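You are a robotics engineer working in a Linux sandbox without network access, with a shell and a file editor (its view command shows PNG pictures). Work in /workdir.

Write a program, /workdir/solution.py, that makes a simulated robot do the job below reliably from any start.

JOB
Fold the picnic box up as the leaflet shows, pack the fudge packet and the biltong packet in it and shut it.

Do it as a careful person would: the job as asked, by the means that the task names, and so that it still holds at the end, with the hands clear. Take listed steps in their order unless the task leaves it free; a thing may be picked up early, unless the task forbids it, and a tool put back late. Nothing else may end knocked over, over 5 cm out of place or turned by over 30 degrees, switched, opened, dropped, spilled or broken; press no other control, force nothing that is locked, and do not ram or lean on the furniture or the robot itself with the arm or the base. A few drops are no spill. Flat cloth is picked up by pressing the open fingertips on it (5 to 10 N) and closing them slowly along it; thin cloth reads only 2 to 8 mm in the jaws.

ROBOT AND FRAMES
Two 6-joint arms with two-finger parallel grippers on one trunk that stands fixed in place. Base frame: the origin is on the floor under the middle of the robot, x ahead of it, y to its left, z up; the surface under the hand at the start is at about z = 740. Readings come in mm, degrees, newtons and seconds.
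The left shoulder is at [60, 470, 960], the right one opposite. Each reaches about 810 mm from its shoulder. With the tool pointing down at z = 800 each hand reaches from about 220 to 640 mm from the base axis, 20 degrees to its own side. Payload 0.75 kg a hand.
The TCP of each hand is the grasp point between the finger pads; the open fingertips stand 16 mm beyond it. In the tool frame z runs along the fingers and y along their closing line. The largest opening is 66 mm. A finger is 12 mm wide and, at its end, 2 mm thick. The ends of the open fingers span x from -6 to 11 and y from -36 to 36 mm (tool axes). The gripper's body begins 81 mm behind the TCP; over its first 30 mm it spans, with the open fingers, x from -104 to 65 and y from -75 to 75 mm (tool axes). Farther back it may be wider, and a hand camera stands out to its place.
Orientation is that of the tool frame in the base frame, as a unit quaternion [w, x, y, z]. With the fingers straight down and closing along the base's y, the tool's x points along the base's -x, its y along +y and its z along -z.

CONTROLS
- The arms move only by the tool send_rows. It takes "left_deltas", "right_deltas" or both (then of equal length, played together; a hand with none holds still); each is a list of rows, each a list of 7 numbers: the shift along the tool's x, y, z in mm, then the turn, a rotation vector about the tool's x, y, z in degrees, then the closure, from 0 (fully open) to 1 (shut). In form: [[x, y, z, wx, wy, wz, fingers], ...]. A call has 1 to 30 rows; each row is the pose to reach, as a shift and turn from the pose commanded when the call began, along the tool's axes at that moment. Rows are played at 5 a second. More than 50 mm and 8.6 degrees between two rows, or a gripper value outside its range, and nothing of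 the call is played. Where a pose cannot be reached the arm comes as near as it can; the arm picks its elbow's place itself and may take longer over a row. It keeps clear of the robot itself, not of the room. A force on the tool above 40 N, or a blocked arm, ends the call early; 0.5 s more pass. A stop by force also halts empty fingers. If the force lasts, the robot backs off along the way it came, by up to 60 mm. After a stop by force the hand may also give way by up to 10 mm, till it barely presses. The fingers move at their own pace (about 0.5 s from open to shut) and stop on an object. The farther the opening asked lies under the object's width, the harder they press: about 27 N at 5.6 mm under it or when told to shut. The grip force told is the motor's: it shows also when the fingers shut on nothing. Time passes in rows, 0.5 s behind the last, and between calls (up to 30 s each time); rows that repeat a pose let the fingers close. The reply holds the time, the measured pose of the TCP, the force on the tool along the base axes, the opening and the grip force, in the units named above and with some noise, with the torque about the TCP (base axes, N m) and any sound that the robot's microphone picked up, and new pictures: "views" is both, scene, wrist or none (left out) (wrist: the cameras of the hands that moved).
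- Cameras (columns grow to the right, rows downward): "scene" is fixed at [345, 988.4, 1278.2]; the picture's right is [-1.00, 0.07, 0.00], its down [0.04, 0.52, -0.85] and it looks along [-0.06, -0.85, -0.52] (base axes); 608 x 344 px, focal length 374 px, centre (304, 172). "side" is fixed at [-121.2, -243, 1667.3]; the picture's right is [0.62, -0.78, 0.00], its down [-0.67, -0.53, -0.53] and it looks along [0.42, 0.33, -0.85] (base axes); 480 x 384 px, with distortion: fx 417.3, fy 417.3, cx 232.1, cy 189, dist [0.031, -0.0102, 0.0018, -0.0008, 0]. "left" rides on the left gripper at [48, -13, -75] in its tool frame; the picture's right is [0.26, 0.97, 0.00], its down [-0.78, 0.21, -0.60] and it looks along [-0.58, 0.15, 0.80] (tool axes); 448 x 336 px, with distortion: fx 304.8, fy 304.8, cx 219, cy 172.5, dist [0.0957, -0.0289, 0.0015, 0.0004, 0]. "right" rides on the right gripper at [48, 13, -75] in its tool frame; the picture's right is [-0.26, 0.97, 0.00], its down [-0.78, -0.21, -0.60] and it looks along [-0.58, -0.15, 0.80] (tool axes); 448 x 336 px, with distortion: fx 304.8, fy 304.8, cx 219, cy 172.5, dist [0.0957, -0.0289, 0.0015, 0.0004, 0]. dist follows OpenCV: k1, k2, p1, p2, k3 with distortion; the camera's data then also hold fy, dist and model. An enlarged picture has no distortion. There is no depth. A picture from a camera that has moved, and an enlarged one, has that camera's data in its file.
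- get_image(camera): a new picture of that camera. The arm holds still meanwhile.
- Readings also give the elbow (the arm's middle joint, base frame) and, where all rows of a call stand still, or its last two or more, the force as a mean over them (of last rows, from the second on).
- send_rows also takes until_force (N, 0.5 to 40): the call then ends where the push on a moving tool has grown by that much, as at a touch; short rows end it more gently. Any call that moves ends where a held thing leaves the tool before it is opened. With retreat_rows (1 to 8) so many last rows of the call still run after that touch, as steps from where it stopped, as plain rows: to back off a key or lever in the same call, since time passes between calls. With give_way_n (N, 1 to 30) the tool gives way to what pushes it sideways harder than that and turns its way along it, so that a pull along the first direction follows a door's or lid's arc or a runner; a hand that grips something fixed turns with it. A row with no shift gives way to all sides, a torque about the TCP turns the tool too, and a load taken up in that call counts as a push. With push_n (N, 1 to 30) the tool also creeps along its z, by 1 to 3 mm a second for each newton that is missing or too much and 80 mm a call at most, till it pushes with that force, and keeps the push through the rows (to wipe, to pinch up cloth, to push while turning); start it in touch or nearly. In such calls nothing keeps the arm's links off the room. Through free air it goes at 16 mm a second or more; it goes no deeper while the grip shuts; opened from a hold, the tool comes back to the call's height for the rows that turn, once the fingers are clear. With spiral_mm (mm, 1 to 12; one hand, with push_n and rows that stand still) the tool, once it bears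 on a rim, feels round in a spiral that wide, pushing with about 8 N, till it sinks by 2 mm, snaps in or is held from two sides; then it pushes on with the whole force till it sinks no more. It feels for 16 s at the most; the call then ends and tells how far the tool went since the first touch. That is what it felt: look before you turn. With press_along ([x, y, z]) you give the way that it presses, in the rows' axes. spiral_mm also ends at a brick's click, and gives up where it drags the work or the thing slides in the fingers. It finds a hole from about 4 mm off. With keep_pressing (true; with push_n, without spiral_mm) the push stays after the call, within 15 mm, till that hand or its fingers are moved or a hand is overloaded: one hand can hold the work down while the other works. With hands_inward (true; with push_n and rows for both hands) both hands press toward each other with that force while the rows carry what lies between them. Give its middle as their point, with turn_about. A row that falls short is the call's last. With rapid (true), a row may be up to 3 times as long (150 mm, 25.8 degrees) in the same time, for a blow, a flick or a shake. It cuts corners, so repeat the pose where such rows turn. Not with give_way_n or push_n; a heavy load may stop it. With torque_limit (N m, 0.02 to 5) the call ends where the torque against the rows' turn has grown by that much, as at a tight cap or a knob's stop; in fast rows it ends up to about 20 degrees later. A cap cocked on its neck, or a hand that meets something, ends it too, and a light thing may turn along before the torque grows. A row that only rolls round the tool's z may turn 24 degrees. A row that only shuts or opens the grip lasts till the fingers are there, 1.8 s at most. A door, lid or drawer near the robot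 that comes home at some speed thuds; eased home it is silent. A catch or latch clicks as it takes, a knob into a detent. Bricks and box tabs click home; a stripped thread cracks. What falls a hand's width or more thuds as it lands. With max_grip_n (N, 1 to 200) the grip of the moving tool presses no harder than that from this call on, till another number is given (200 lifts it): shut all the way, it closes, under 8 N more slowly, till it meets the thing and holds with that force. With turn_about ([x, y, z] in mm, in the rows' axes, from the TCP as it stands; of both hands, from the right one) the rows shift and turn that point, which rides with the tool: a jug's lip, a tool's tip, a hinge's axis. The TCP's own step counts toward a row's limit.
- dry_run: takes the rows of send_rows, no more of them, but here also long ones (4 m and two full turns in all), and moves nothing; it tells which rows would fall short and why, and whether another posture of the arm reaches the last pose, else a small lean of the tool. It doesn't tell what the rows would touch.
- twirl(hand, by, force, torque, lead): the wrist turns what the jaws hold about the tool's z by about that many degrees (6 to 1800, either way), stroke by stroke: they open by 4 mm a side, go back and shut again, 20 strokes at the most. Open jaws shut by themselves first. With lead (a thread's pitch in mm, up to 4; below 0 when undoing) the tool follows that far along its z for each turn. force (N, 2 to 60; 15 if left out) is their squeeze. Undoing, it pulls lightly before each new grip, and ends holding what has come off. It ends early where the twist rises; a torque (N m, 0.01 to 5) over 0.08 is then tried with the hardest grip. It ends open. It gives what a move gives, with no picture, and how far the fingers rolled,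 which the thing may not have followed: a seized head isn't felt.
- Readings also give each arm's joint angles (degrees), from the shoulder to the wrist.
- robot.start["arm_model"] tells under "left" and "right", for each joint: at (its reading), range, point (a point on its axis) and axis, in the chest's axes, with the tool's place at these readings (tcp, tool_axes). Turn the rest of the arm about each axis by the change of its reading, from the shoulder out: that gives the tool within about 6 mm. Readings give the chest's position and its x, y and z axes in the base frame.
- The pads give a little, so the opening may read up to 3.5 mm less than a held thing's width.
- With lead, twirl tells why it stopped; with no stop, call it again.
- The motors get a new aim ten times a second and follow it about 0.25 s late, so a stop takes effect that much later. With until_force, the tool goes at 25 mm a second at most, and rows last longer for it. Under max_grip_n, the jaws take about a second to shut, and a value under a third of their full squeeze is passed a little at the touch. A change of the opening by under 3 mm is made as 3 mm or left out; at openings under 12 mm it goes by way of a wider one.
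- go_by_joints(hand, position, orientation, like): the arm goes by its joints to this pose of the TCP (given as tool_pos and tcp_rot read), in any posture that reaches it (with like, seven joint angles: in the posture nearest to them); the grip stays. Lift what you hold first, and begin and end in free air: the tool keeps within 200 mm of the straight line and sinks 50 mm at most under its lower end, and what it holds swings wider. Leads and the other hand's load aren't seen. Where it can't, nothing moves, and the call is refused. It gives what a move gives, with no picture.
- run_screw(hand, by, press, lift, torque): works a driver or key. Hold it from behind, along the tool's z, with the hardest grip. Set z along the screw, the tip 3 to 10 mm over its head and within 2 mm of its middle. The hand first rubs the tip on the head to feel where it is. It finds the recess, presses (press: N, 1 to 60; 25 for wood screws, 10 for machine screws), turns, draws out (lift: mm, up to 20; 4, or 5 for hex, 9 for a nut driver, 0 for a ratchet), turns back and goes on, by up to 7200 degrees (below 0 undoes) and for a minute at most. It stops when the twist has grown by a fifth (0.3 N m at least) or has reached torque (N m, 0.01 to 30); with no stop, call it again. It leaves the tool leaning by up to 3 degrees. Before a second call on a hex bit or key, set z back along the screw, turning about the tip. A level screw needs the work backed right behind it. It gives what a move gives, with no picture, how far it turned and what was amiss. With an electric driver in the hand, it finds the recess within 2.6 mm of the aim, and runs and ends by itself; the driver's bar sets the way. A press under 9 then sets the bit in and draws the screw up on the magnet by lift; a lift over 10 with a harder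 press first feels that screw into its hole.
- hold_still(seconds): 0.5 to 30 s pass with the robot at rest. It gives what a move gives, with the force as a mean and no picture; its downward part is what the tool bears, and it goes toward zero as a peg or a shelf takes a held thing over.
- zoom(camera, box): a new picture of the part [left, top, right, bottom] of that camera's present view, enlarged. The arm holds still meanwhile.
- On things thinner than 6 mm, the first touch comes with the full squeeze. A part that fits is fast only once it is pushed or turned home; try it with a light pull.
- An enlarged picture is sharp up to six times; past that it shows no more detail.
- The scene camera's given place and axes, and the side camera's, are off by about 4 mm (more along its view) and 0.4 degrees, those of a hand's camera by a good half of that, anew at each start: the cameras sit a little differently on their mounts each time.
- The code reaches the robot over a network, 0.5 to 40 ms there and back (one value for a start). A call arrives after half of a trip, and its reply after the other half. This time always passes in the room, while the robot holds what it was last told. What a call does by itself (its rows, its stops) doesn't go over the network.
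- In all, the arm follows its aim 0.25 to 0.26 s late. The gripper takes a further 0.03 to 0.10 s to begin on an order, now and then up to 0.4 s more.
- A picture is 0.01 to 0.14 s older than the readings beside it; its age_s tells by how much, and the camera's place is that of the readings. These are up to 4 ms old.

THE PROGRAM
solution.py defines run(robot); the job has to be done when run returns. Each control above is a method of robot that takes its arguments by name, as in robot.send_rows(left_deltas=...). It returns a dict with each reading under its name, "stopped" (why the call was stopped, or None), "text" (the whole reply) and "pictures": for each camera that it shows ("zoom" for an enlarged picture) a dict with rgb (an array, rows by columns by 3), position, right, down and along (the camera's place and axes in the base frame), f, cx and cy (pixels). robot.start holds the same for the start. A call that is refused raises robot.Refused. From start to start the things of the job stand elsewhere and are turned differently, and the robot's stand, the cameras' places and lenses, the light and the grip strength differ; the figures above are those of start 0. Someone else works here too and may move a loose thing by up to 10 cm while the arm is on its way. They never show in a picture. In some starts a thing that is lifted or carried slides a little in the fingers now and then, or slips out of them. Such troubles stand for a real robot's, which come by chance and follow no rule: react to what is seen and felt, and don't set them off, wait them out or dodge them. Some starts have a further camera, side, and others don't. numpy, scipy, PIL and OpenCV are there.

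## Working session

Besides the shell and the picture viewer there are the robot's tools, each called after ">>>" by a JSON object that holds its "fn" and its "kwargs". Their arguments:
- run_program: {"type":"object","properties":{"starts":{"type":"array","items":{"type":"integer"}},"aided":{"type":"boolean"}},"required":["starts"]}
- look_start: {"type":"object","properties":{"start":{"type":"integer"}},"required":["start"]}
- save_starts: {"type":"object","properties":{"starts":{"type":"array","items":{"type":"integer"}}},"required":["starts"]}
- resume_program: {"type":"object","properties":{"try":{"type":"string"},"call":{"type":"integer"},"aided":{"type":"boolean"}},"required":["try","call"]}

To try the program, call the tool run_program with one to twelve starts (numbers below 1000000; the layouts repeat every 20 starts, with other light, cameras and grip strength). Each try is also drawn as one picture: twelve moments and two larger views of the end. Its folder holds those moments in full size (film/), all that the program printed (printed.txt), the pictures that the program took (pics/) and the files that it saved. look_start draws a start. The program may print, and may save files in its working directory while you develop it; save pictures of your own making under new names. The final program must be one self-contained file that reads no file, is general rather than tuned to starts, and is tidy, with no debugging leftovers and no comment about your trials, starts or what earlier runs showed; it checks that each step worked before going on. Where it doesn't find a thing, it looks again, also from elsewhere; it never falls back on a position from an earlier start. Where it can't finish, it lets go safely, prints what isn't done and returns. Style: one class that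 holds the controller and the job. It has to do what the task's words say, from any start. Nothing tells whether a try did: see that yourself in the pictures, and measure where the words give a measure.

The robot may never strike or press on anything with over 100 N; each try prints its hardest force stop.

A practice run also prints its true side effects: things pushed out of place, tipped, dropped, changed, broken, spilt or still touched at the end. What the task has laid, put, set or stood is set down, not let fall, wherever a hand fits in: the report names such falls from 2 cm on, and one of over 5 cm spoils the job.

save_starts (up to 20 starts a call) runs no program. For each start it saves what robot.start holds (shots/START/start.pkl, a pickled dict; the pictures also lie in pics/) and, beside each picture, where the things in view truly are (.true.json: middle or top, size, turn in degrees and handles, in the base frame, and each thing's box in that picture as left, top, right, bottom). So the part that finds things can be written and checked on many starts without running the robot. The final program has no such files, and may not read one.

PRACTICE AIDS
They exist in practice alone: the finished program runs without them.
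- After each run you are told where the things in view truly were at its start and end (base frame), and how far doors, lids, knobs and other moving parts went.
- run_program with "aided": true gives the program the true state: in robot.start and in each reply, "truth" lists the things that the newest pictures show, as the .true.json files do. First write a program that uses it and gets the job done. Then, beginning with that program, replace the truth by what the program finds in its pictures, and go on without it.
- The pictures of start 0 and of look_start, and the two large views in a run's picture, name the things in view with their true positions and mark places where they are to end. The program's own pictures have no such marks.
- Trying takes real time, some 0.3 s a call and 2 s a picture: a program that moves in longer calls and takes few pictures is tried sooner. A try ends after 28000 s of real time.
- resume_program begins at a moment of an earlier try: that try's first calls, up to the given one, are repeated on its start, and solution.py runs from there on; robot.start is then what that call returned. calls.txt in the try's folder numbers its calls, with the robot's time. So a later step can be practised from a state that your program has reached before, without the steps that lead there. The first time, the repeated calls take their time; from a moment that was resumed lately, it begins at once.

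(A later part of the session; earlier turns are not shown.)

```bash
cd /workdir; cat src/p1.py src/p2.py src/p3.py
```

```text
"""Fold the picnic box as its leaflet shows, pack the two packets in it and shut it.

Lengths are in mm, angles in degrees, forces in N. The box frame has its origin on the table under
the middle of the floor panel, u across the box (away from the robot), v toward the lid and z up.
"""
import math
import re
from functools import partial
from itertools import islice, product
from types import SimpleNamespace

import cv2
import numpy as np
from scipy.optimize import least_squares
from scipy.spatial.transform import Rotation


def vec(*values):
    return np.array(values, float)


def sin(angle):
    return math.sin(math.radians(angle))


def cos(angle):
    return math.cos(math.radians(angle))


def atan2(y, x):
    return math.degrees(math.atan2(y, x))


def norm(v):
    return float(np.linalg.norm(v))


def rot(turn):
    """The matrix of a rotation vector."""
    return cv2.Rodrigues(np.radians(np.asarray(turn, float)))[0]


def unrot(matrix):
    """The rotation vector of a matrix."""
    axis = vec(matrix[2, 1] - matrix[1, 2], matrix[0, 2] - matrix[2, 0], matrix[1, 0] - matrix[0, 1]) / 2
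    return axis * atan2(norm(axis), (np.trace(matrix) - 1) / 2) / max(norm(axis), 1e-12)


def rx(angle):
    return rot((angle, 0, 0))


def ry(angle):
    return rot((0, angle, 0))


def rz(angle):
    return rot((0, 0, angle))


def to(point=None, rotation=None, gap=None, force=None):
    """A waypoint of a fingertip, with the force that it is to exert. What is left out stays as it was."""
    return point, rotation, gap, force


def mirrored(outline, across=1, along=1):
    return [(u * across, v * along) for u, v in outline]


def cuboid(low, high, count=2):
    """Points along the edges of a cuboid."""
    grid = np.stack(np.meshgrid(*[np.linspace(0, 1, count)] * 3), -1).reshape(-1, 3)
    return vec(*low) + grid[(grid % 1 == 0).sum(1) >= 2] * (vec(*high) - vec(*low))


TABLE = 740.0
NONE, UP = vec(0, 0, 0), vec(0, 0, 1)
DOWN = np.diag([-1.0, 1.0, -1.0])

# The arms: six joints, soft and with friction.
JOINT_RANGE = vec((-175, 175), (-104, 70), (2, 178), (-175, 175), (-105, 126), (-175, 175))
UPPER_ARM, FOREARM, HAND = vec(60, 0, 300), 300.0, 200.0
STIFFNESS = np.radians(vec(60, 265, 227, 60, 45, 10.4))  # N m per degree
FRICTION = vec(0.3, 0.68, 0.3, 0.1, 0.2, 0.3)  # degrees by which a joint trails its command
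SAG = vec(0, 0.8, 0.5, 0, -0.15, 0)
WIDEST = 66.0
HAND_SHAPE = np.vstack([
    cuboid((-22, -75, -111), (27, 75, -81), 9),
    cuboid((-104, -24, -152), (-25, 24, -104), 5),
    cuboid((-32, -35, -230), (32, 35, -120), 5),
    *[np.linspace((tip, 35 * side, 16), (root, 61 * side, -75), 8)
      for side in (1, -1) for tip, root in ((-2.5, -20), (7.5, 25))]])
FINGER = vec(*[(x, y, z) for z, xs, ys in ((17, (-4, 9), (32, 37)), (-40, (-20, 25), (32, 55))) for x in xs for y in ys])
HAND_CAMERA = cuboid((39, 3, -97), (62, 23, -68), 3)
SHELF_FRONT, SHELF_BOTTOM, SHELF_TOP = 158.0, 790.0, 833.0
KEEP_OUT = 19.0  # the robot's own margin round its shelf
LEAFLET_LEAN, LEAFLET_HEIGHT = 0.364, 270.0
# Spread of what is calibrated: joint zeros, shoulder place, camera place, camera turn.
CALIBRATION_MEAN = vec(0, 0, 0, 0, 0, 0, 2, 0, 1, 0, 0, 0, 0, 0, 0)
CALIBRATION_SPREAD = vec(1, 1, 1, 3, 3, 3, 4, 4, 4, 2.5, 2.5, 2.5, 0.25, 0.25, 0.25)

# The blank. Each panel: its parent, a point on its crease, the crease's axis and its outline.
CARD = 2.8
SIDE = [(86.5, -88.3), (139.7, -88.3), (139.7, 88.3), (86.5, 88.3)]
EAR = [(89.5, 88.2), (137.7, 88.2), (137.7, 128), (127.7, 147.5), (89.5, 147.5)]
WING = [(82.2, 151), (90, 152.5), (99.5, 158.5), (109, 169), (118, 183), (126.7, 200), (126.7, 293), (82.2, 310.5)]
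INNER = [(30, -202.5), (32.5, -205.3), (63.5, -205.3), (66, -202.5), (81.5, -202.5), (83.7, -151.3)]
PANELS = {
    "floor": (None, None, None, [(-86.5, -91.5), (86.5, -91.5), (86.5, 91.7), (-86.5, 91.7)]),
    "far side": ("floor", (86.5, 0), (0, -1), SIDE),
    "near side": ("floor", (-86.5, 0), (0, 1), mirrored(SIDE, -1)),
    "far back ear": ("far side", (0, 88.2), (1, 0), EAR),
    "near back ear": ("near side", (0, 88.2), (1, 0), mirrored(EAR, -1)),
    "far front ear": ("far side", (0, -88.2), (-1, 0), mirrored(EAR, 1, -1)),
    "near front ear": ("near side", (0, -88.2), (-1, 0), mirrored(EAR, -1, -1)),
    "front wall": ("floor", (0, -91.5), (-1, 0), [(-88, -144.5), (88, -144.5), (88, -91.5), (-88, -91.5)]),
    "wall top": ("front wall", (0, -144.5), (-1, 0), [(-84, -151.3), (84, -151.3), (84, -144.5), (-84, -144.5)]),
    "inner wall": ("wall top", (0, -151.3), (-1, 0), INNER + mirrored(INNER, -1)[::-1]),
    "back wall": ("floor", (0, 91.7), (1, 0), [(-86.5, 91.7), (86.5, 91.7), (86.5, 144.7), (-86.5, 144.7)]),
    "lid": ("back wall", (0, 144.7), (1, 0), [(-82.2, 144.7), (82.2, 144.7), (82.2, 318.1), (-82.2, 318.1)]),
    "far wing": ("lid", (82.2, 0), (0, -1), WING),
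    "near wing": ("lid", (-82.2, 0), (0, 1), mirrored(WING, -1)),
    "flap": ("lid", (0, 318.1), (1, 0), [(-77.5, 318.1), (77.5, 318.1), (65.7, 361.5), (-65.7, 361.5)]),
}
FAR_NEAR = {1: "far", -1: "near"}
PACKETS = {"biltong": vec(120, 50, 22), "fudge": vec(110, 45, 22)}
PACKET_PLACES = {"biltong": 32, "fudge": -34}  # u of each packet in the box
PACKET_GRIP = 5.5

# The packets wait beyond PARKING_Y. That sets the box's lowest y while the tray is folded, while the wings are,
# and while it is packed.
TRAY_Y, WING_Y, PACKING_Y, PARKING_Y, HIGHEST_Y = 42.0, -82.0, -45.0, -190.0, 140.0
# The v of the left and of the right hand while they look at a part of the box.
WATCH_TRAY, WATCH_FRONT, WATCH_LID, WATCH_BOX = (170, -170), (170, -260), (400, 0), (300, -170)


class PicnicBoxJob:
    """The controller of both arms, the reading of the hand cameras and the job itself."""

    def __init__(self, robot):
        self.robot = robot
        self.reading = robot.start
        self.left, self.right = self.arms = [self.new_arm("left", 1), self.new_arm("right", -1)]
        self.rims = {name: self.rim_points(panel[3]) for name, panel in PANELS.items()}
        self.surveys = []
        self.leaflet_x, self.edge_x, self.end_y = math.inf, -math.inf, -math.inf  # the free part of the table
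        self.box = None  # x, y and yaw of the box frame
        self.folds = {name: 0.0 for name in PANELS if name != "floor"}
        self.expected = {}  # the folds that were worked on since the last look
        self.views, self.watched = [], None
        self.packets = {}  # x, y and yaw of each
        self.landing = None  # while a packet is carried: the fingertips' height at which it stands on the table
        self.creased, self.clicked = set(), False

    # ---- Kinematics ----

    def new_arm(self, name, side):
        picture = self.robot.start["pictures"][name]
        arm = SimpleNamespace(name=name, side=side, shoulder=vec(60, 470 * side, 960), fix=CALIBRATION_MEAN.copy(),
                              gap=WIDEST, trim=-SAG, green=None)
        point, rotation = self.read_pose(arm)
        left, _, right = np.linalg.svd(np.stack([picture["right"], picture["down"], picture["along"]], 1))
        arm.mount = rotation.T @ (picture["position"] - point), rotation.T @ left @ right
        self.resync(arm)
        return arm

    def read_pose(self, arm):
        w, x, y, z = self.reading[arm.name + "_tcp_rot"]
        return vec(*self.reading[arm.name + "_tool_pos"]), Rotation.from_quat([x, y, z, w]).as_matrix()

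    def read_joints(self, arm):
        return self.inverse(arm, *self.read_pose(arm))

    @staticmethod
    def links(arm, q):
        """The tool's pose for these joint angles, with each joint's axis and a point on it."""
        base = rz(q[0])
        elbow = arm.shoulder + base @ ry(q[1]) @ UPPER_ARM
        fore = base @ ry(q[1] + q[2])
        wrist = elbow + fore[:, 2] * FOREARM
        twist = fore @ rz(q[3])
        tool = twist @ ry(q[4]) @ rz(q[5])
        axes = [UP, base[:, 1], base[:, 1], fore[:, 2], twist[:, 1], tool[:, 2]]
        return wrist + tool[:, 2] * HAND, tool, axes, [arm.shoulder, arm.shoulder, elbow, wrist, wrist, wrist]

    @staticmethod
    def inverse(arm, point, rotation):
        x, y, z = point - rotation[:, 2] * HAND - arm.shoulder
        upper, offset = norm(UPPER_ARM), atan2(UPPER_ARM[0], UPPER_ARM[2])
        bend = (x * x + y * y + z * z - upper ** 2 - FOREARM ** 2) / (2 * upper * FOREARM)
        if abs(bend) > 1:
            raise RuntimeError(f"the {arm.name} arm does not reach that far")
        bend = math.degrees(math.acos(bend))
        rise = atan2(math.hypot(x, y), z) - atan2(FOREARM * sin(bend), upper + FOREARM * cos(bend))
        wrist = (rz(atan2(y, x)) @ ry(rise + bend)).T @ rotation
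        return vec(atan2(y, x), rise - offset, bend + offset, atan2(wrist[1, 2], wrist[0, 2]),
                   atan2(math.hypot(wrist[0, 2], wrist[1, 2]), wrist[2, 2]), atan2(wrist[2, 1], -wrist[2, 0]))

    def true_pose(self, arm, q, fix=None):
        """Where the tool truly is when the motors read these angles."""
        fix = arm.fix if fix is None else fix
        point, rotation = self.links(arm, q + fix[:6])[:2]
        return point + fix[6:9], rotation

    def joints_for(self, arm, point, rotation):
        q = self.inverse(arm, point - arm.fix[6:9], rotation) - arm.fix[:6]
        if (q < JOINT_RANGE[:, 0] + 2).any() or (q > JOINT_RANGE[:, 1] - 2).any():
            raise RuntimeError(f"a joint of the {arm.name} arm would be at its end")
        return q

    @staticmethod
    def tip(finger=0, gap=0.0):
        """The tip of a finger (+1 or -1 along the tool's y) or, with 0, the point between both tips."""
        return vec(2.5, finger * gap / 2, 16)

    def tip_pose(self, arm, finger=0, q=None):
        """The place of a fingertip and the tool's rotation: as aimed at, or at the given joint angles."""
        point, rotation = self.true_pose(arm, arm.q if q is None else q)
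        return point + rotation @ self.tip(finger, arm.gap), rotation

    def tip_error(self, arm, finger=0):
        return self.tip_pose(arm, finger, self.read_joints(arm))[0] - self.tip_pose(arm, finger)[0]

    def hand_points(self, arm, q, true=True):
        point, rotation = self.true_pose(arm, q) if true else self.links(arm, q)[:2]
        return point + np.vstack([HAND_SHAPE, HAND_CAMERA * (1, -arm.side, 1)]) @ rotation.T

    def room(self, arm, q):
        """How many mm this posture has to spare toward the robot's shelf and the leaflets."""
        def from_shelf(points):
            ahead, beyond = points[:, 0] - SHELF_FRONT, np.maximum(points[:, 2] - SHELF_TOP, SHELF_BOTTOM - points[:, 2])
            return np.where((ahead > 0) & (beyond > 0), np.hypot(ahead, beyond), np.maximum(ahead, beyond)).min()

        points = self.hand_points(arm, q)
        height = points[:, 2] - TABLE
        leaflet = np.maximum(self.leaflet_x + LEAFLET_LEAN * height - points[:, 0], height - LEAFLET_HEIGHT).min()
        return min(from_shelf(self.hand_points(arm, q, False)) - KEEP_OUT, from_shelf(points) - 6, leaflet - 6)

    def room_at(self, arm, point, rotation, finger=0, gap=0.0):
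        """The same for a pose of a fingertip, with the arm's reach counted in."""
        try:
            q = self.joints_for(arm, point - rotation @ self.tip(finger, gap), rotation)
        except RuntimeError:
            return -100.0
        return min(self.room(arm, q), q[2] - 30, 67 - q[1], q[4] - 12)

    # ---- Moving the arms ----

    def call(self, control, **arguments):
        try:
            self.reading = getattr(self.robot, control)(**arguments)
        except self.robot.Refused as refusal:
            raise RuntimeError(str(refusal)) from None
        self.clicked |= "click" in str(self.reading.get("heard", ""))
        return self.reading

    def relax(self, arm):
        """Take the measured pose as the aim."""
        arm.q, arm.force, arm.load, arm.trail = self.read_joints(arm), NONE, np.zeros(6), np.zeros(6)

    def resync(self, arm):
        """Take it as the command too, as the robot does at a stop."""
        self.relax(arm)
        arm.command, arm.zeroed = self.read_pose(arm), False

    def rezero(self, arm):
        """Command the present aim as an absolute pose, so that the rows start from a known one again."""
        arm.trim = -SAG
        arm.command = point, rotation = self.links(arm, arm.q + arm.trail * FRICTION + arm.trim)[:2]
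        x, y, z, w = Rotation.from_matrix(rotation).as_quat().tolist()
        self.call("go_by_joints", hand=arm.name, position=point.tolist(), orientation=[w, x, y, z],
                  like=list(self.reading[arm.name + "_joint angles"]))
        arm.zeroed = True

    def row(self, arm, point, rotation, gap, force=NONE, finger=0):
        """One step of a path: joint angles, opening, force, and how far that force bends the joints."""
        q = self.joints_for(arm, point - rotation @ self.tip(finger, gap), rotation)
        axes, pivots = self.links(arm, q + arm.fix[:6])[2:]
        torques = (np.cross(point - arm.fix[6:9] - np.array(pivots), force) * axes).sum(1) / 1000
        return q, gap, force, torques / STIFFNESS

    def line(self, arm, aims, finger=0, mm=25, newtons=5):
        """The rows that take a fingertip straight from waypoint to waypoint."""
        last, rows = (*self.tip_pose(arm, finger), arm.gap, arm.force), []
        for aim in aims:
            aim = [old if new is None else new for old, new in zip(last, aim)]
            shift, turn, widening, push = aim[0] - last[0], unrot(last[1].T @ aim[1]), aim[2] - last[2], aim[3] - last[3]
            count = math.ceil(max(1e-6, norm(shift) / mm, norm(turn) / 6.5, abs(widening) / 22, norm(push) / newtons))
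            rows += [self.row(arm, last[0] + shift * s, last[1] @ rot(turn * s), last[2] + widening * s, last[3] + push * s, finger)
                     for s in np.arange(1, count + 1) / count]
            last = aim
        return rows

    def swing(self, arm, start, end, gap):
        """The rows that take the joints evenly from one posture to another."""
        poses = [self.links(arm, start + (end - start) * s)[:2] for s in np.linspace(0, 1, 9)]
        count = math.ceil(8 * max(max(1e-6, norm(b[0] - a[0]) / 40, norm(unrot(a[1].T @ b[1])) / 7.5) for a, b in zip(poses, poses[1:])))
        return [(start + (end - start) * s, gap, NONE, np.zeros(6)) for s in np.arange(1, count + 1) / count]

    def still(self, arm, count=1, gap=None):
        return [(arm.q, arm.gap if gap is None else gap, arm.force, arm.load)] * count

    def command_for(self, arm, row):
        """The pose to command so that the soft, sticky joints come to this row."""
        q, arm.gap, arm.force, load = row
        arm.trail = np.clip(arm.trail + (q + load - arm.q - arm.load) / 0.12, -1, 1)
        arm.q, arm.load = q, load
        return self.links(arm, q + load + arm.trail * FRICTION + arm.trim)[:2]

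    def play(self, *moves, **options):
        """Play (arm, rows) pairs together. A stop raises, unless only a held thing left the fingers."""
        self.watched = None
        while any(rows for _, rows in moves):
            done, deltas, ends = 0, {arm.name + "_deltas": [] for arm, _ in moves}, []
            starts = last = [arm.command for arm, _ in moves]
            while len(ends) <= 26 and any(rows[done:] for _, rows in moves):
                poses = [self.command_for(arm, (rows[done:] or self.still(arm))[0]) for arm, rows in moves]
                steps = [(b[0] - a[0], unrot(a[1].T @ b[1])) for a, b in zip(last, poses)]
                count = math.ceil(max(max(1e-6, norm(shift) / 48, norm(turn) / 8.4) for shift, turn in steps))
                for (arm, _), start, (point, rotation), (shift, turn) in zip(moves, starts, last, steps):
                    deltas[arm.name + "_deltas"] += [
                        [*(start[1].T @ (point + shift * s - start[0])).tolist(), *unrot(start[1].T @ rotation @ rot(turn * s)).tolist(),
                         float(np.clip(1 - arm.gap / WIDEST, 0, 1))] for s in np.arange(1, count + 1) / count]
                ends += [done] * count
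                done, last = done + 1, poses
            final = not any(rows[done:] for _, rows in moves)
            reply = self.call("send_rows", **deltas, **{key: value for key, value in options.items() if final or key != "views"})
            for (arm, _), pose in zip(moves, last):
                arm.command = pose
            if reply["stopped"] and "left the tool" in reply["stopped"]:
                for arm in self.arms:
                    arm.command, arm.zeroed = self.read_pose(arm), False
                done = ends[int(re.search(r"row (\d+)", reply["stopped"])[1]) - 1]
                moves = [(arm, next((rows[done:] for mover, rows in moves if mover is arm), None) or self.still(arm)) for arm in self.arms]
                continue
            trouble = reply["stopped"] or next((f"{key}: {value}" for key, value in reply.items() if "out of reach" in key), None)
            if trouble:
                for arm in self.arms:
                    self.resync(arm)
                raise RuntimeError(trouble)
            moves = [(arm, rows[done:]) for arm, rows in moves]

    def move(self, arm, *aims, finger=0, mm=25, newtons=5, **options):
        self.play((arm, self.line(arm, aims, finger, mm, newtons)), **options)

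    def settle(self, *arms):
        """Trim the commands until the free hands have come to their aims."""
        for _ in range(3):
            off = [arm for arm in arms if norm(self.tip_error(arm)) > 1.2]
            if not off:
                return
            for arm in off:
                lag = arm.q - self.read_joints(arm)
                lag *= np.abs(lag) > 0.08
                arm.trail = np.where(lag != 0, np.sign(lag), arm.trail)
                arm.trim = np.clip(arm.trim + 0.8 * lag, -2, 2)
            self.play(*[(arm, self.still(arm)) for arm in off])

    def free_height(self):
        """A height for the fingertips that clears the box."""
        top = TABLE if self.box is None else np.vstack(self.panels(self.box, self.folds))[:, 2].max()
        return max(top + 35, TABLE + 90)

    def rise(self, *arms):
        """Take the load off these hands and lift them straight up until they are clear."""
        moves, height = [], self.free_height()
        for arm in arms:
            point = min((self.tip_pose(arm, finger)[0] for finger in (1, -1)), key=lambda tip: tip[2])
            aims = [to(force=NONE)] * bool(arm.force.any())
            aims += [to(self.tip_pose(arm)[0] + UP * (height - point[2]))] * bool(point[2] < height - 8)
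            moves.append((arm, self.line(arm, aims, newtons=10)))
        self.play(*moves)
        for arm in arms:
            if not arm.zeroed:
                self.rezero(arm)

    def fly(self, *goals, **options):
        """Bring free hands, each given with a fingertip's pose, an opening and that finger, above the box to there."""
        self.rise(*[goal[0] for goal in goals])
        moves, height = [], self.free_height()
        for arm, point, rotation, gap, finger in goals:
            end = self.row(arm, vec(*point[:2], max(point[2], height)), rotation, gap, NONE, finger)[0]
            routes = [self.swing(arm, arm.q, end, gap)]
            for lift in (50, 100):
                middle, turned = self.true_pose(arm, (arm.q + end) / 2)
                if min(self.room(arm, row[0]) for row in routes[-1]) < 0:
                    via = self.joints_for(arm, middle + UP * lift, turned)
                    routes.append(self.swing(arm, arm.q, via, gap) + self.swing(arm, via, end, gap))
            moves.append((arm, routes[-1] + routes[-1][-1:]))
        self.play(*moves, **options)

    def hop(self, *goals):
        """The same, and then straight down to the pose. The first approach after a look checks that the box has stayed."""
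        options = {"views": "wrist"} if self.watched else {}
        self.fly(*goals, **options)
        self.check_box()
        self.play(*[(arm, self.line(arm, [to(point)], finger, 20)) for arm, point, _, _, finger in goals], **options)
        self.check_box()
        self.settle(*[goal[0] for goal in goals])
```

```bash
cd /workdir; cat src/p4.py src/p5.py
```

```text
    # ---- The model of the box ----

    @staticmethod
    def rim_points(outline):
        """Points along a panel's outline: u, v, the rim's direction and its outward normal."""
        outline = np.array(outline, float)
        outward = np.sign(cv2.contourArea(outline.astype(np.float32), True))
        rows = []
        for start, end in zip(outline, np.roll(outline, -1, 0)):
            length = norm(end - start)
            way = (end - start) / length
            rows += [(*(start + way * s), *way, way[1] * outward, -way[0] * outward) for s in np.arange(3, length - 2.9, 5)]
        return np.array(rows)

    @staticmethod
    def panel_frames(box, folds):
        """For each panel the rotation and shift that take its flat u, v into the base frame."""
        frames = {"floor": (rz(box[2]), vec(box[0], box[1], TABLE + CARD / 2))}
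        for name, (parent, crease, axis, _) in list(PANELS.items())[1:]:
            rotation, shift = frames[parent]
            turned = rotation @ rot(vec(*axis, 0) * folds[name])
            frames[name] = turned, shift + (rotation - turned) @ vec(*crease, 0)
        return frames

    def panels(self, box, folds):
        return [np.array(PANELS[name][3]) @ rotation[:, :2].T + shift
                for name, (rotation, shift) in self.panel_frames(box, folds).items()]

    @staticmethod
    def packet_corners(name, pose, floor=TABLE):
        size = PACKETS[name]
        return [cuboid(size * (-0.5, -0.5, 0), size * (0.5, 0.5, 1)) @ rz(pose[2]).T + (pose[0], pose[1], floor)]

    def at(self, u, v, z, box=None):
        """A point of the box frame in the base frame."""
        x, y, yaw = self.box if box is None else box
        return vec(x, y, TABLE) + rz(yaw) @ vec(u, v, z)

    def way(self, u, v, z=0):
        return rz(self.box[2]) @ vec(u, v, z)

    def tool(self, lean=0, roll=0, turn=0, box=None):
        """Fingers down and closing along v; then turned about z, rolled toward +u and leant toward -v."""
        return rz((self.box if box is None else box)[2]) @ rx(lean) @ ry(roll) @ rz(turn) @ DOWN

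    def arc(self, u, v, outward):
        """The function that gives a point of a panel's outer face from the panel's angle and the distance from its crease."""
        crease = self.at(u, v, CARD / 2)
        return lambda angle, radius: (crease + outward * (radius * cos(angle) + CARD / 2 * sin(angle))
                                      + UP * (radius * sin(angle) - CARD / 2 * cos(angle)))

    def on_lid(self, wall, lid, along, out=0):
        """A point of the lid for these folds: along from its crease and out from its middle plane."""
        slope = wall + lid
        return self.at(0, 91.7 + 53 * cos(wall) + along * cos(slope) + out * sin(slope),
                       CARD / 2 + 53 * sin(wall) + along * sin(slope) - out * cos(slope))

    # ---- Pictures ----

    def camera_pose(self, arm, q, fix=None):
        fix = arm.fix if fix is None else fix
        point, rotation = self.true_pose(arm, q, fix)
        return point + rotation @ (arm.mount[0] + fix[9:12]), rotation @ arm.mount[1] @ rot(fix[12:15])

    def view_of(self, arm, picture):
        """Sort a hand camera's pixels by their colour, which is taken relative to that of the table."""
        rgb = cv2.GaussianBlur(picture["rgb"].astype(np.float32), (0, 0), 0.8) + 4
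        warm, blue, light = np.log(rgb[..., 0] / rgb[..., 1]), np.log(rgb[..., 2] / rgb[..., 1]), rgb.max(2)
        greenish = (warm < -0.01) & (2 * warm + blue < -0.28) & (blue < -0.03) & (blue > -0.55) & (light > 70) & (light < 245)
        if greenish.mean() > 0.04 or arm.green is None:
            arm.green = np.median(warm[greenish]), np.median(blue[greenish])
        warm, blue, lit = warm - arm.green[0], blue - arm.green[1], light > 48
        colours = {
            "table": lit & (warm < 0.09) & (blue < 0.13) & (blue > -0.2),
            "card": lit & ((warm > 0.24) | (light > 250) & (warm > 0.12)) & (warm < 0.66) & (blue < -0.03) & (blue > -0.9 * warm - 0.04),
            "white": (light > 150) & (warm > 0.07) & (warm < 0.34) & (blue > 0.06),
            "ground": lit & (warm > 0.6) & (blue < -0.45) & (blue < -0.6 * warm),
            "fudge": (light > 80) & (warm > 0.08) & (blue < -0.3) & (blue < 0.1 - 2.2 * warm),
            "biltong": lit & (warm > 0.62) & (blue > -0.22 * warm),
        }
        free = np.ones(light.shape, np.uint8)
        for finger in (1, -1):
            pixels = self.project(picture, (FINGER * (1, finger, 1) - arm.mount[0]) @ arm.mount[1])
            cv2.fillConvexPoly(free, cv2.convexHull(np.stack(pixels, 1).astype(np.int32)), 0)
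        colours = {name: cv2.morphologyEx(mask * free, cv2.MORPH_OPEN, np.ones((3, 3))).astype(np.float32) for name, mask in colours.items()}
        q = self.read_joints(arm)
        view = SimpleNamespace(arm=arm, q=q, lens=picture, colours=colours, tint=(rgb[..., 0] - rgb[..., 1]) / (rgb.sum(2) + 40))
        view.eye, view.axes = self.camera_pose(arm, q)
        return view

    @staticmethod
    def project(lens, rays):
        """The columns and rows of directions given in a camera's axes."""
        x, y = (rays[..., i] / np.maximum(rays[..., 2], 1e-3) for i in (0, 1))
        k1, k2, p1, p2, k3 = lens.get("dist", (0, 0, 0, 0, 0))
        r2 = np.minimum(x * x + y * y, 1.5)
        scale = 1 + r2 * (k1 + r2 * (k2 + r2 * k3))
        column = lens["cx"] - 0.5 + lens["f"] * (x * scale + 2 * p1 * x * y + p2 * (r2 + 2 * x * x))
        row = lens["cy"] - 0.5 + lens.get("fy", lens["f"]) * (y * scale + p1 * (r2 + 2 * y * y) + 2 * p2 * x * y)
        return [np.clip(a, -9999, 9999).astype(np.float32) for a in (column, row)]

    def sample(self, view, image, places):
        """What an image of this view shows at places (x, y) of the table; 0 outside the picture."""
        rays = (np.concatenate([places, np.full_like(places[..., :1], TABLE)], -1) - view.eye) @ view.axes
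        return cv2.remap(image, *self.project(view.lens, rays), cv2.INTER_LINEAR)

    @staticmethod
    def shadow(eye, points):
        """The places of the table that these points hide from an eye."""
        return eye[:2] + (points[:, :2] - eye[:2]) * ((eye[2] - TABLE) / np.maximum(eye[2] - points[:, 2], 20))[:, None]

    @staticmethod
    def grid(corner, shape, cell):
        return np.stack(np.meshgrid(np.arange(shape[1]), np.arange(shape[0])), -1) * float(cell) + corner

    @staticmethod
    def paint(outlines, corner, shape, cell):
        mask = np.zeros(shape, np.uint8)
        for outline in outlines:
            cv2.fillConvexPoly(mask, cv2.convexHull(np.round((outline - corner) / cell * 16).astype(np.int32)), 1, shift=4)
        return mask

    @staticmethod
    def evidence(view, thing):
        """For each pixel: +1 where it speaks for this thing, below 0 where it speaks against it."""
        colours = view.colours
        if thing == "card":
            return colours["card"] - colours["table"] - 0.5 * (colours["ground"] + colours["white"])
        own = cv2.morphologyEx(colours[thing], cv2.MORPH_CLOSE, np.ones((9, 9)))
        return own - (1 - own) * (colours["table"] + colours["ground"] + 0.5 * colours["card"])

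    def match(self, views, thing, solids, guess, reach, turns, cell):
        """The pose (x, y, yaw) near a guess at which a shape covers most of its colour, and that area."""
        steps = int(reach / cell)
        shapes = [[[self.shadow(view.eye, solid) for solid in solids(guess + (0, 0, turn))] for turn in turns] for view in views]
        extent = np.vstack([outline for by_view in shapes for shape in by_view for outline in shape])
        corner = extent.min(0) - cell
        size = tuple(((extent.max(0) - corner) / cell + 2).astype(int)[::-1])
        places = self.grid(corner - steps * cell, np.add(size, 2 * steps), cell)
        scores = 0
        for view, by_view in zip(views, shapes):
            seen = self.sample(view, self.evidence(view, thing), places)
            scores = scores + np.array([cv2.matchTemplate(seen, self.paint(shape, corner, size, cell).astype(np.float32), cv2.TM_CCORR)
                                        for shape in by_view]) * cell ** 2
        offsets = np.arange(-steps, steps + 1) * cell
        scores -= np.hypot(offsets, offsets[:, None]) + np.abs(turns)[:, None, None] * 0.5
        weights = np.exp((scores - scores.max()) / (12 * cell)) * (scores > scores.max() - 36 * cell)
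        turn, row, column = np.unravel_index(scores.argmax(), scores.shape)
        near = np.ix_(*(np.arange(max(i - 3, 0), min(i + 4, n)) for i, n in zip((turn, row, column), scores.shape)))
        weights = weights[near] / weights[near].sum()
        return guess + [(weights * a).sum() for a in (offsets[near[2]], offsets[near[1]], np.asarray(turns)[near[0]])], scores.max()

    def edges(self, view, box, folds, reach):
        """Where the picture shows card against table near the outline that the model throws on the table."""
        frames = self.panel_frames(box, folds)
        corner = box[:2] - 600
        covered = self.paint([self.shadow(view.eye, panel) for panel in self.panels(box, folds)], corner, (1200, 1200), 1)
        found = []
        for name, (rotation, shift) in frames.items():
            rim = self.rims[name]
            eye = rotation.T @ (view.eye - shift)
            rim_hidden = ((eye[:2] - rim[:, :2]) * rim[:, 4:6]).sum(1) < 0
            local = np.c_[rim[:, :2], rim_hidden * np.sign(eye[2]) * CARD / 2]
            points = local @ rotation.T + shift
            places = self.shadow(view.eye, points)
            along, out = (self.shadow(view.eye, points + rim[:, i:i + 2] @ rotation[:, :2].T) - places for i in (2, 4))
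            normals = along[:, ::-1] * (1, -1) / np.linalg.norm(along, axis=1)[:, None]
            normals *= np.sign((normals * out).sum(1))[:, None]
            free = [covered[tuple(np.clip(places + normals * d - corner + 0.5, 0, 1199).astype(int).T[::-1])] == 0 for d in (3, 7)]
            keep = free[0] & free[1]
            found.append(np.c_[np.full(keep.sum(), len(found)), local[keep], places[keep], normals[keep]])
        found = np.vstack(found)
        places, normals = found[:, 4:6], found[:, 6:8]
        rays = np.c_[places, np.full(len(places), TABLE)] - view.eye
        distance = np.linalg.norm(rays, axis=1)
        pixel = distance / view.lens["f"] / np.sqrt(1 - ((rays[:, :2] * normals).sum(1) / distance) ** 2)
        offsets = np.arange(-reach - 5, reach + 5.1, 0.5)
        lines = places[:, None] + (offsets * pixel[:, None])[..., None] * normals[:, None]
        tint, card, table = (self.sample(view, image, lines) for image in (view.tint, view.colours["card"], view.colours["table"]))
        step = (tint[:, 7:-13] - tint[:, 13:-7]) * (np.maximum(card[:, :-20], card[:, 4:-16]) > 0.5) * (np.maximum(table[:, 20:], table[:, 16:-4]) > 0.5)
        best = (step * np.exp(-(offsets[10:-10] / reach / 1.5) ** 2)).argmax(1)
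        rows = np.arange(len(best))
        good = step[rows, best] > 0.02
        hits = lines[rows, best + 10]
        return SimpleNamespace(panel=found[good, 0].astype(int), local=found[good, 1:4], normals=normals[good], pixel=pixel[good],
                               rays=(np.c_[hits, np.full(len(hits), TABLE)] - view.eye)[good] @ view.axes)

    def fit(self, views, box, folds, spread, reaches):
        """Fit the cameras' pose, the box's pose and the folds to the edges in these views.

        spread holds how unsure the first of these 6 + 3 + 14 numbers are; the others stay.
        """
        def state(x):
            moved = [SimpleNamespace(**{**vars(view), "eye": view.eye + x[:3], "axes": rot(x[3:6]) @ view.axes}) for view in views]
            x = np.r_[x, np.zeros(9 + len(folds) - len(x))]
            return moved, box + x[6:9], {name: angle + change for (name, angle), change in zip(folds.items(), x[9:])}

        def misses(x):
            moved, pose, angles = state(x)
            rotations, shifts = (np.array(a) for a in zip(*self.panel_frames(pose, angles).values()))
            return np.concatenate([
                ((self.shadow(view.eye, np.einsum("nij,nj->ni", rotations[edge.panel], edge.local) + shifts[edge.panel])
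                  - self.shadow(view.eye, view.eye + edge.rays @ view.axes.T)) * edge.normals).sum(1) / edge.pixel
                for view, edge in zip(moved, seen)])

        x, prior = np.zeros(len(spread)), np.diag(1 / np.square(spread))
        for reach in reaches:
            moved, pose, angles = state(x)
            seen = [self.edges(view, pose, angles, reach) for view in moved]
            miss = misses(x)
            if len(miss) < 15:
                return None
            slopes = np.stack([(misses(x + step) - miss) / 0.01 for step in np.eye(len(x)) * 0.01], 1)
            change = np.zeros(len(x))
            for width in np.maximum(0.7, reach / vec(3, 4, 6, 8, 10, 12)):
                left = miss + slopes @ change
                weights = 0.3 / width ** 2 / (1 + (left / width / 2) ** 2) ** 2
                information = slopes.T @ (slopes * weights[:, None])
                change -= np.linalg.solve(information + prior, slopes.T @ (weights * left) + prior @ (x + change))
            x += change
        moved, pose, angles = state(x)
        return SimpleNamespace(views=moved, box=pose, folds=angles, information=information, agreeing=int((np.abs(left) < 1.5).sum()),
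                               unsure=np.sqrt(np.diag(np.linalg.inv(information + prior))),
                               wrong=np.mean([sum(self.mismatch(view, pose, angles)) for view in moved]))

    def mismatch(self, view, box, folds, slack=2):
        """The areas in which a view shows table for the model's card, and card on the table beside it."""
        corner, shape = box[:2] - (330, 330), (250, 220)
        places = self.grid(corner, shape, 3)
        model = self.paint([self.shadow(view.eye, panel) for panel in self.panels(box, folds)], corner, shape, 3)
        kernel = np.ones((2 * slack + 1,) * 2, np.uint8)
        beside = (cv2.dilate(model, np.ones((21, 21))) - cv2.dilate(model, kernel)) * (places[..., 0] < self.leaflet_x)
        return [9.0 * cv2.erode((self.sample(view, view.colours[colour], places) > 0.9) * mask, np.ones((2, 2))).sum()
                for colour, mask in (("table", cv2.erode(model, kernel)), ("card", beside))]

    # ---- Calibration on the flat blank ----

    def sight_blank(self, view, box):
        """Where a camera truly is relative to the flat blank, and how well each direction of that is known."""
        rough, area = self.match([view], "card", lambda pose: self.panels(pose, self.folds), box, 70, np.arange(-9, 10, 3), 4)
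        fit = area > 3000 and self.fit([view], rough, self.folds, vec(15, 15, 15, 4, 4, 4), (24, 16, 10, 6, 4, 3))
        if not fit or fit.agreeing < 30 or fit.wrong > 1500:
            return None
        spread = np.linalg.inv(fit.information + np.eye(6) * 1e-6) + np.diag(vec(0.3, 0.3, 0.3, 0.06, 0.06, 0.06) ** 2)
        return SimpleNamespace(view=view, eye=fit.views[0].eye, axes=fit.views[0].axes, box=fit.box,
                               weight=np.linalg.cholesky(np.linalg.inv(spread)).T)

    def adjust(self):
        """Find both arms' errors, and the blank's pose in each survey, that explain all sightings best."""
        def misses(x):
            rows = [(x[:30] - np.tile(CALIBRATION_MEAN, 2)) / np.tile(CALIBRATION_SPREAD, 2)]
            for survey, box in zip(self.surveys, x[30:].reshape(-1, 3)):
                for sight in survey.sights:
                    arm = sight.view.arm
                    eye, axes = self.camera_pose(arm, sight.view.q, x[:15] if arm is self.left else x[15:30])
                    back = rz(sight.box[2] - box[2])
                    eye = self.at(0, 0, 0, sight.box) + back @ (eye - self.at(0, 0, 0, box))
                    rows.append(sight.weight @ np.r_[eye - sight.eye, unrot(back @ axes @ sight.axes.T)])
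            return np.concatenate(rows)

        start = np.concatenate([arm.fix for arm in self.arms] + [survey.box for survey in self.surveys])
        x = least_squares(misses, start, method="lm", max_nfev=8 * len(start)).x
        self.left.fix, self.right.fix = x[:15], x[15:30]
        errors = iter(np.linalg.norm(misses(x)[30:].reshape(-1, 6), axis=1))
        for survey, box in zip(self.surveys, x[30:].reshape(-1, 3)):
            survey.box = box
            for sight in survey.sights:
                sight.error = next(errors)

    def snap(self, *poses):
        """Take a picture with each of these hands, given with its fingertips' pose."""
        self.fly(*[(arm, point, rotation, WIDEST, 0) for arm, point, rotation in poses], views="wrist")
        return [self.view_of(arm, self.reading["pictures"][arm.name]) for arm, _, _ in poses]

    def overview(self, shift=0):
        """Six views of the table from high up."""
        views = []
        for poses in ((((320, 330, 1075), ry(28)), ((320, -230, 1075), ry(28))),
                      (((360, 170, 1055), rx(-30) @ rz(90)), ((360, -200, 1055), rx(30) @ rz(-90))),
                      (((360, 430, 1035), rx(-5) @ rz(-90)), ((330, -70, 1035), ry(20) @ rx(15)))):
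            views += self.snap(*[(arm, vec(*point) + (0, shift, 0), turn @ DOWN) for arm, (point, turn) in zip(self.arms, poses)])
        return views

    def close_ups(self):
        """Six views of the flat blank, each with the hand turned in another way."""
        views = []
        for pair in (((0, 130, rx(-5) @ rz(-90)), (0, -50, rx(10) @ rz(90))),
                     ((20, 250, rx(-30) @ ry(15)), (20, -110, rx(35) @ ry(15))),
                     ((0, 280, rx(-10) @ rz(90)), (0, -190, rx(35) @ rz(-90)))):
            poses = []
            for arm, (u, v, turn) in zip(self.arms, pair):
                x, y, z = self.at(u, v, 0) - turn @ DOWN @ (arm.mount[0] + 290 * arm.mount[1][:, 2] - self.tip())
                while y > 0 and self.room_at(arm, vec(np.clip(x, 290, 380), y, z), turn @ DOWN) < 0:
                    y -= 20
                poses.append((arm, vec(np.clip(x, 290, 380), y, z), turn @ DOWN))
            views += self.snap(*poses)
        return views

    def calibrate(self, views):
        """Add these views of the flat blank to the calibration. Tells whether they agree well enough for that."""
        sights = [sight for sight in (self.sight_blank(view, self.box) for view in views) if sight]
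        survey, fixes = SimpleNamespace(box=self.box, sights=sights), [arm.fix for arm in self.arms]
        self.surveys.append(survey)
        while all(sum(sight.view.arm is arm for sight in sights) >= 2 for arm in self.arms) and len(sights) >= 0.55 * len(views):
            self.adjust()
            worst = int(np.argmax([sight.error for sight in sights]))
            self.note("calibrate", np.array([sight.error for sight in sights]), survey.box)  # dbg
            if sights[worst].error < 3.5:
                self.box = survey.box
                for view in views:
                    view.eye, view.axes = self.camera_pose(view.arm, view.q)
                return True
            del sights[worst]
        self.surveys.pop()
        self.left.fix, self.right.fix = fixes
        return False

    # ---- Finding things ----

    def find_blank(self, views):
        self.box, area = self.match(views, "card", lambda pose: self.panels(pose, self.folds), vec(340, 140, 0), 240, np.arange(-60, 61, 4), 6)
        return area > 60000

    def measure_table(self, views):
        """Find the table's near edge, its right end and the foot of the leaflets."""
        places = self.grid(vec(100, -700), (600, 350), 2)
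        table, white, ground = (sum(self.sample(view, view.colours[name], places) for view in views) for name in ("table", "white", "ground"))

        def border(profile):
            total = np.cumsum(profile)
            return 2 * np.flatnonzero(total >= total.max() - 0.2 * np.abs(profile).max())[[0, -1]].mean() + 1

        self.leaflet_x = 100 + border((table - white)[250:].sum(0))
        self.edge_x = 100 + border((ground + 0.02 - table)[250:400].sum(0))
        self.end_y = -700 + border((ground + 0.02 - table)[:, 90:190].sum(1))

    def find_packet(self, name, views, reach=400):
        """Find a packet within reach of where it was last seen. Tells whether it is there."""
        solid = partial(self.packet_corners, name)
        pose, area = self.match(views, name, solid, self.packets.get(name, vec(360, -100, 0)), reach, np.arange(-90, 90, 10), 4)
        if area < 2500:
            return False
        self.packets[name] = self.match(views, name, solid, pose, 8, np.arange(-8, 8.1, 2), 1)[0]
        self.note("packet", name, self.packets[name], area)  # dbg
        return True

    def survey(self):
        """Find the blank, the packets and the free part of the table, and calibrate the arms on the blank."""
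        for shift in (0, 60, -60, 0):
            views = self.overview(shift)
            if self.find_blank(views):
                views += self.close_ups()
                if self.calibrate(views) and all(self.find_packet(name, views) for name in PACKETS):
                    return self.measure_table(views)
        raise RuntimeError("the blank or a packet cannot be seen")

    def scan_folds(self, views, box):
        """The angles of the folds that were worked on at which the box's outline best fits these views."""
        corner, shape = box[:2] - 450, (330, 300)
        seen = [self.sample(view, self.evidence(view, "card"), self.grid(corner, shape, 3)) for view in views]

        def score(folds):
            panels = self.panels(box, folds)
            area = sum(9 * (image * self.paint([self.shadow(view.eye, panel) for panel in panels], corner, shape, 3)).sum()
                       for view, image in zip(views, seen))
            return area - 1.5 * sum(abs(folds[name] - angle) for name, angle in self.expected.items())

        results = []
        for folds in ({**self.folds, **self.expected}, self.folds):
            for name in list(self.expected) * 2:
                angles = [folds[name], *range(-60 if "ear" in name else 0, 130, 5)]
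                folds = max(({**folds, name: angle} for angle in angles), key=score)
            results.append(folds)
        return max(results, key=score)

    def read_box(self, views):
        """Bring the box's pose and folds up to date from these views. Tells whether they show it well enough."""
        box, fits = self.box, []
        for reach in (0, 24, 180):
            if reach:
                folds = fits[-1].folds if fits else {**self.folds, **self.expected}
                box = self.match(views, "card", lambda pose: self.panels(pose, folds), self.box, reach, np.arange(-8, 9) * (1 + reach / 90), 4)[0]
            folds = self.scan_folds(views, box)
            spread = [0.01] * 6 + [6, 6, 2] + [5 if name in self.expected else 2 if abs(angle) > 2 else 0.5 for name, angle in folds.items()]
            fit = self.fit(views, box, folds, spread, (14, 8, 5, 3))
            fits += [fit] if fit else []
            self.note("fit", reach, fit and (fit.box, fit.agreeing, fit.wrong, fit.unsure[6:9]))  # dbg
            if fit and fit.wrong < 400 and fit.agreeing > 40 and (fit.unsure[6:9] < (1.5, 1.5, 0.7)).all():
                self.box, self.folds, self.expected = fit.box, fit.folds, {}
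                return True
        return False

    def look(self, watch):
        """Look at the box with both hands; where it is not seen well, also from other places."""
        if self.watched == watch:
            return
        self.views = []
        for u, v, z, lean in ((0, 0, 200, 50), (-50, 40, 260, 42), (40, -40, 290, 35)):
            x = np.clip(self.box[0] + u, 280, 420)
            self.views += self.snap(*[(arm, vec(x, self.box[1] + place + v * arm.side, TABLE + z), rx(-arm.side * lean) @ rz(90 * arm.side) @ DOWN)
                                      for arm, place in zip(self.arms, watch)])
            if self.read_box(self.views):
                self.watched = watch
                return
        raise RuntimeError("the box cannot be made out")

    def check_box(self):
        """Raise if the pictures of the last reading show the table where the box should be."""
        for arm in self.arms:
            if arm.name in self.reading.get("pictures", {}):
                missing = self.mismatch(self.view_of(arm, self.reading["pictures"][arm.name]), self.box, self.folds, 4)[0]
                self.note("missing", missing)  # dbg
                if missing > 600:
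                    self.expected = {}
                    raise RuntimeError("the box has been moved")

    def seek_packet(self, name):
        """Look for a packet from above, first where it was and then all over the table."""
        y = min(self.packets[name][1] - 130, 0)
        if not self.find_packet(name, self.snap((self.right, vec(np.clip(self.packets[name][0], 290, 420), y, 980), rx(45) @ rz(-90) @ DOWN)), 160):
            if not any(self.find_packet(name, self.overview(shift), 500) for shift in (0, -100)):
                raise RuntimeError(f"the {name} packet cannot be seen")
```

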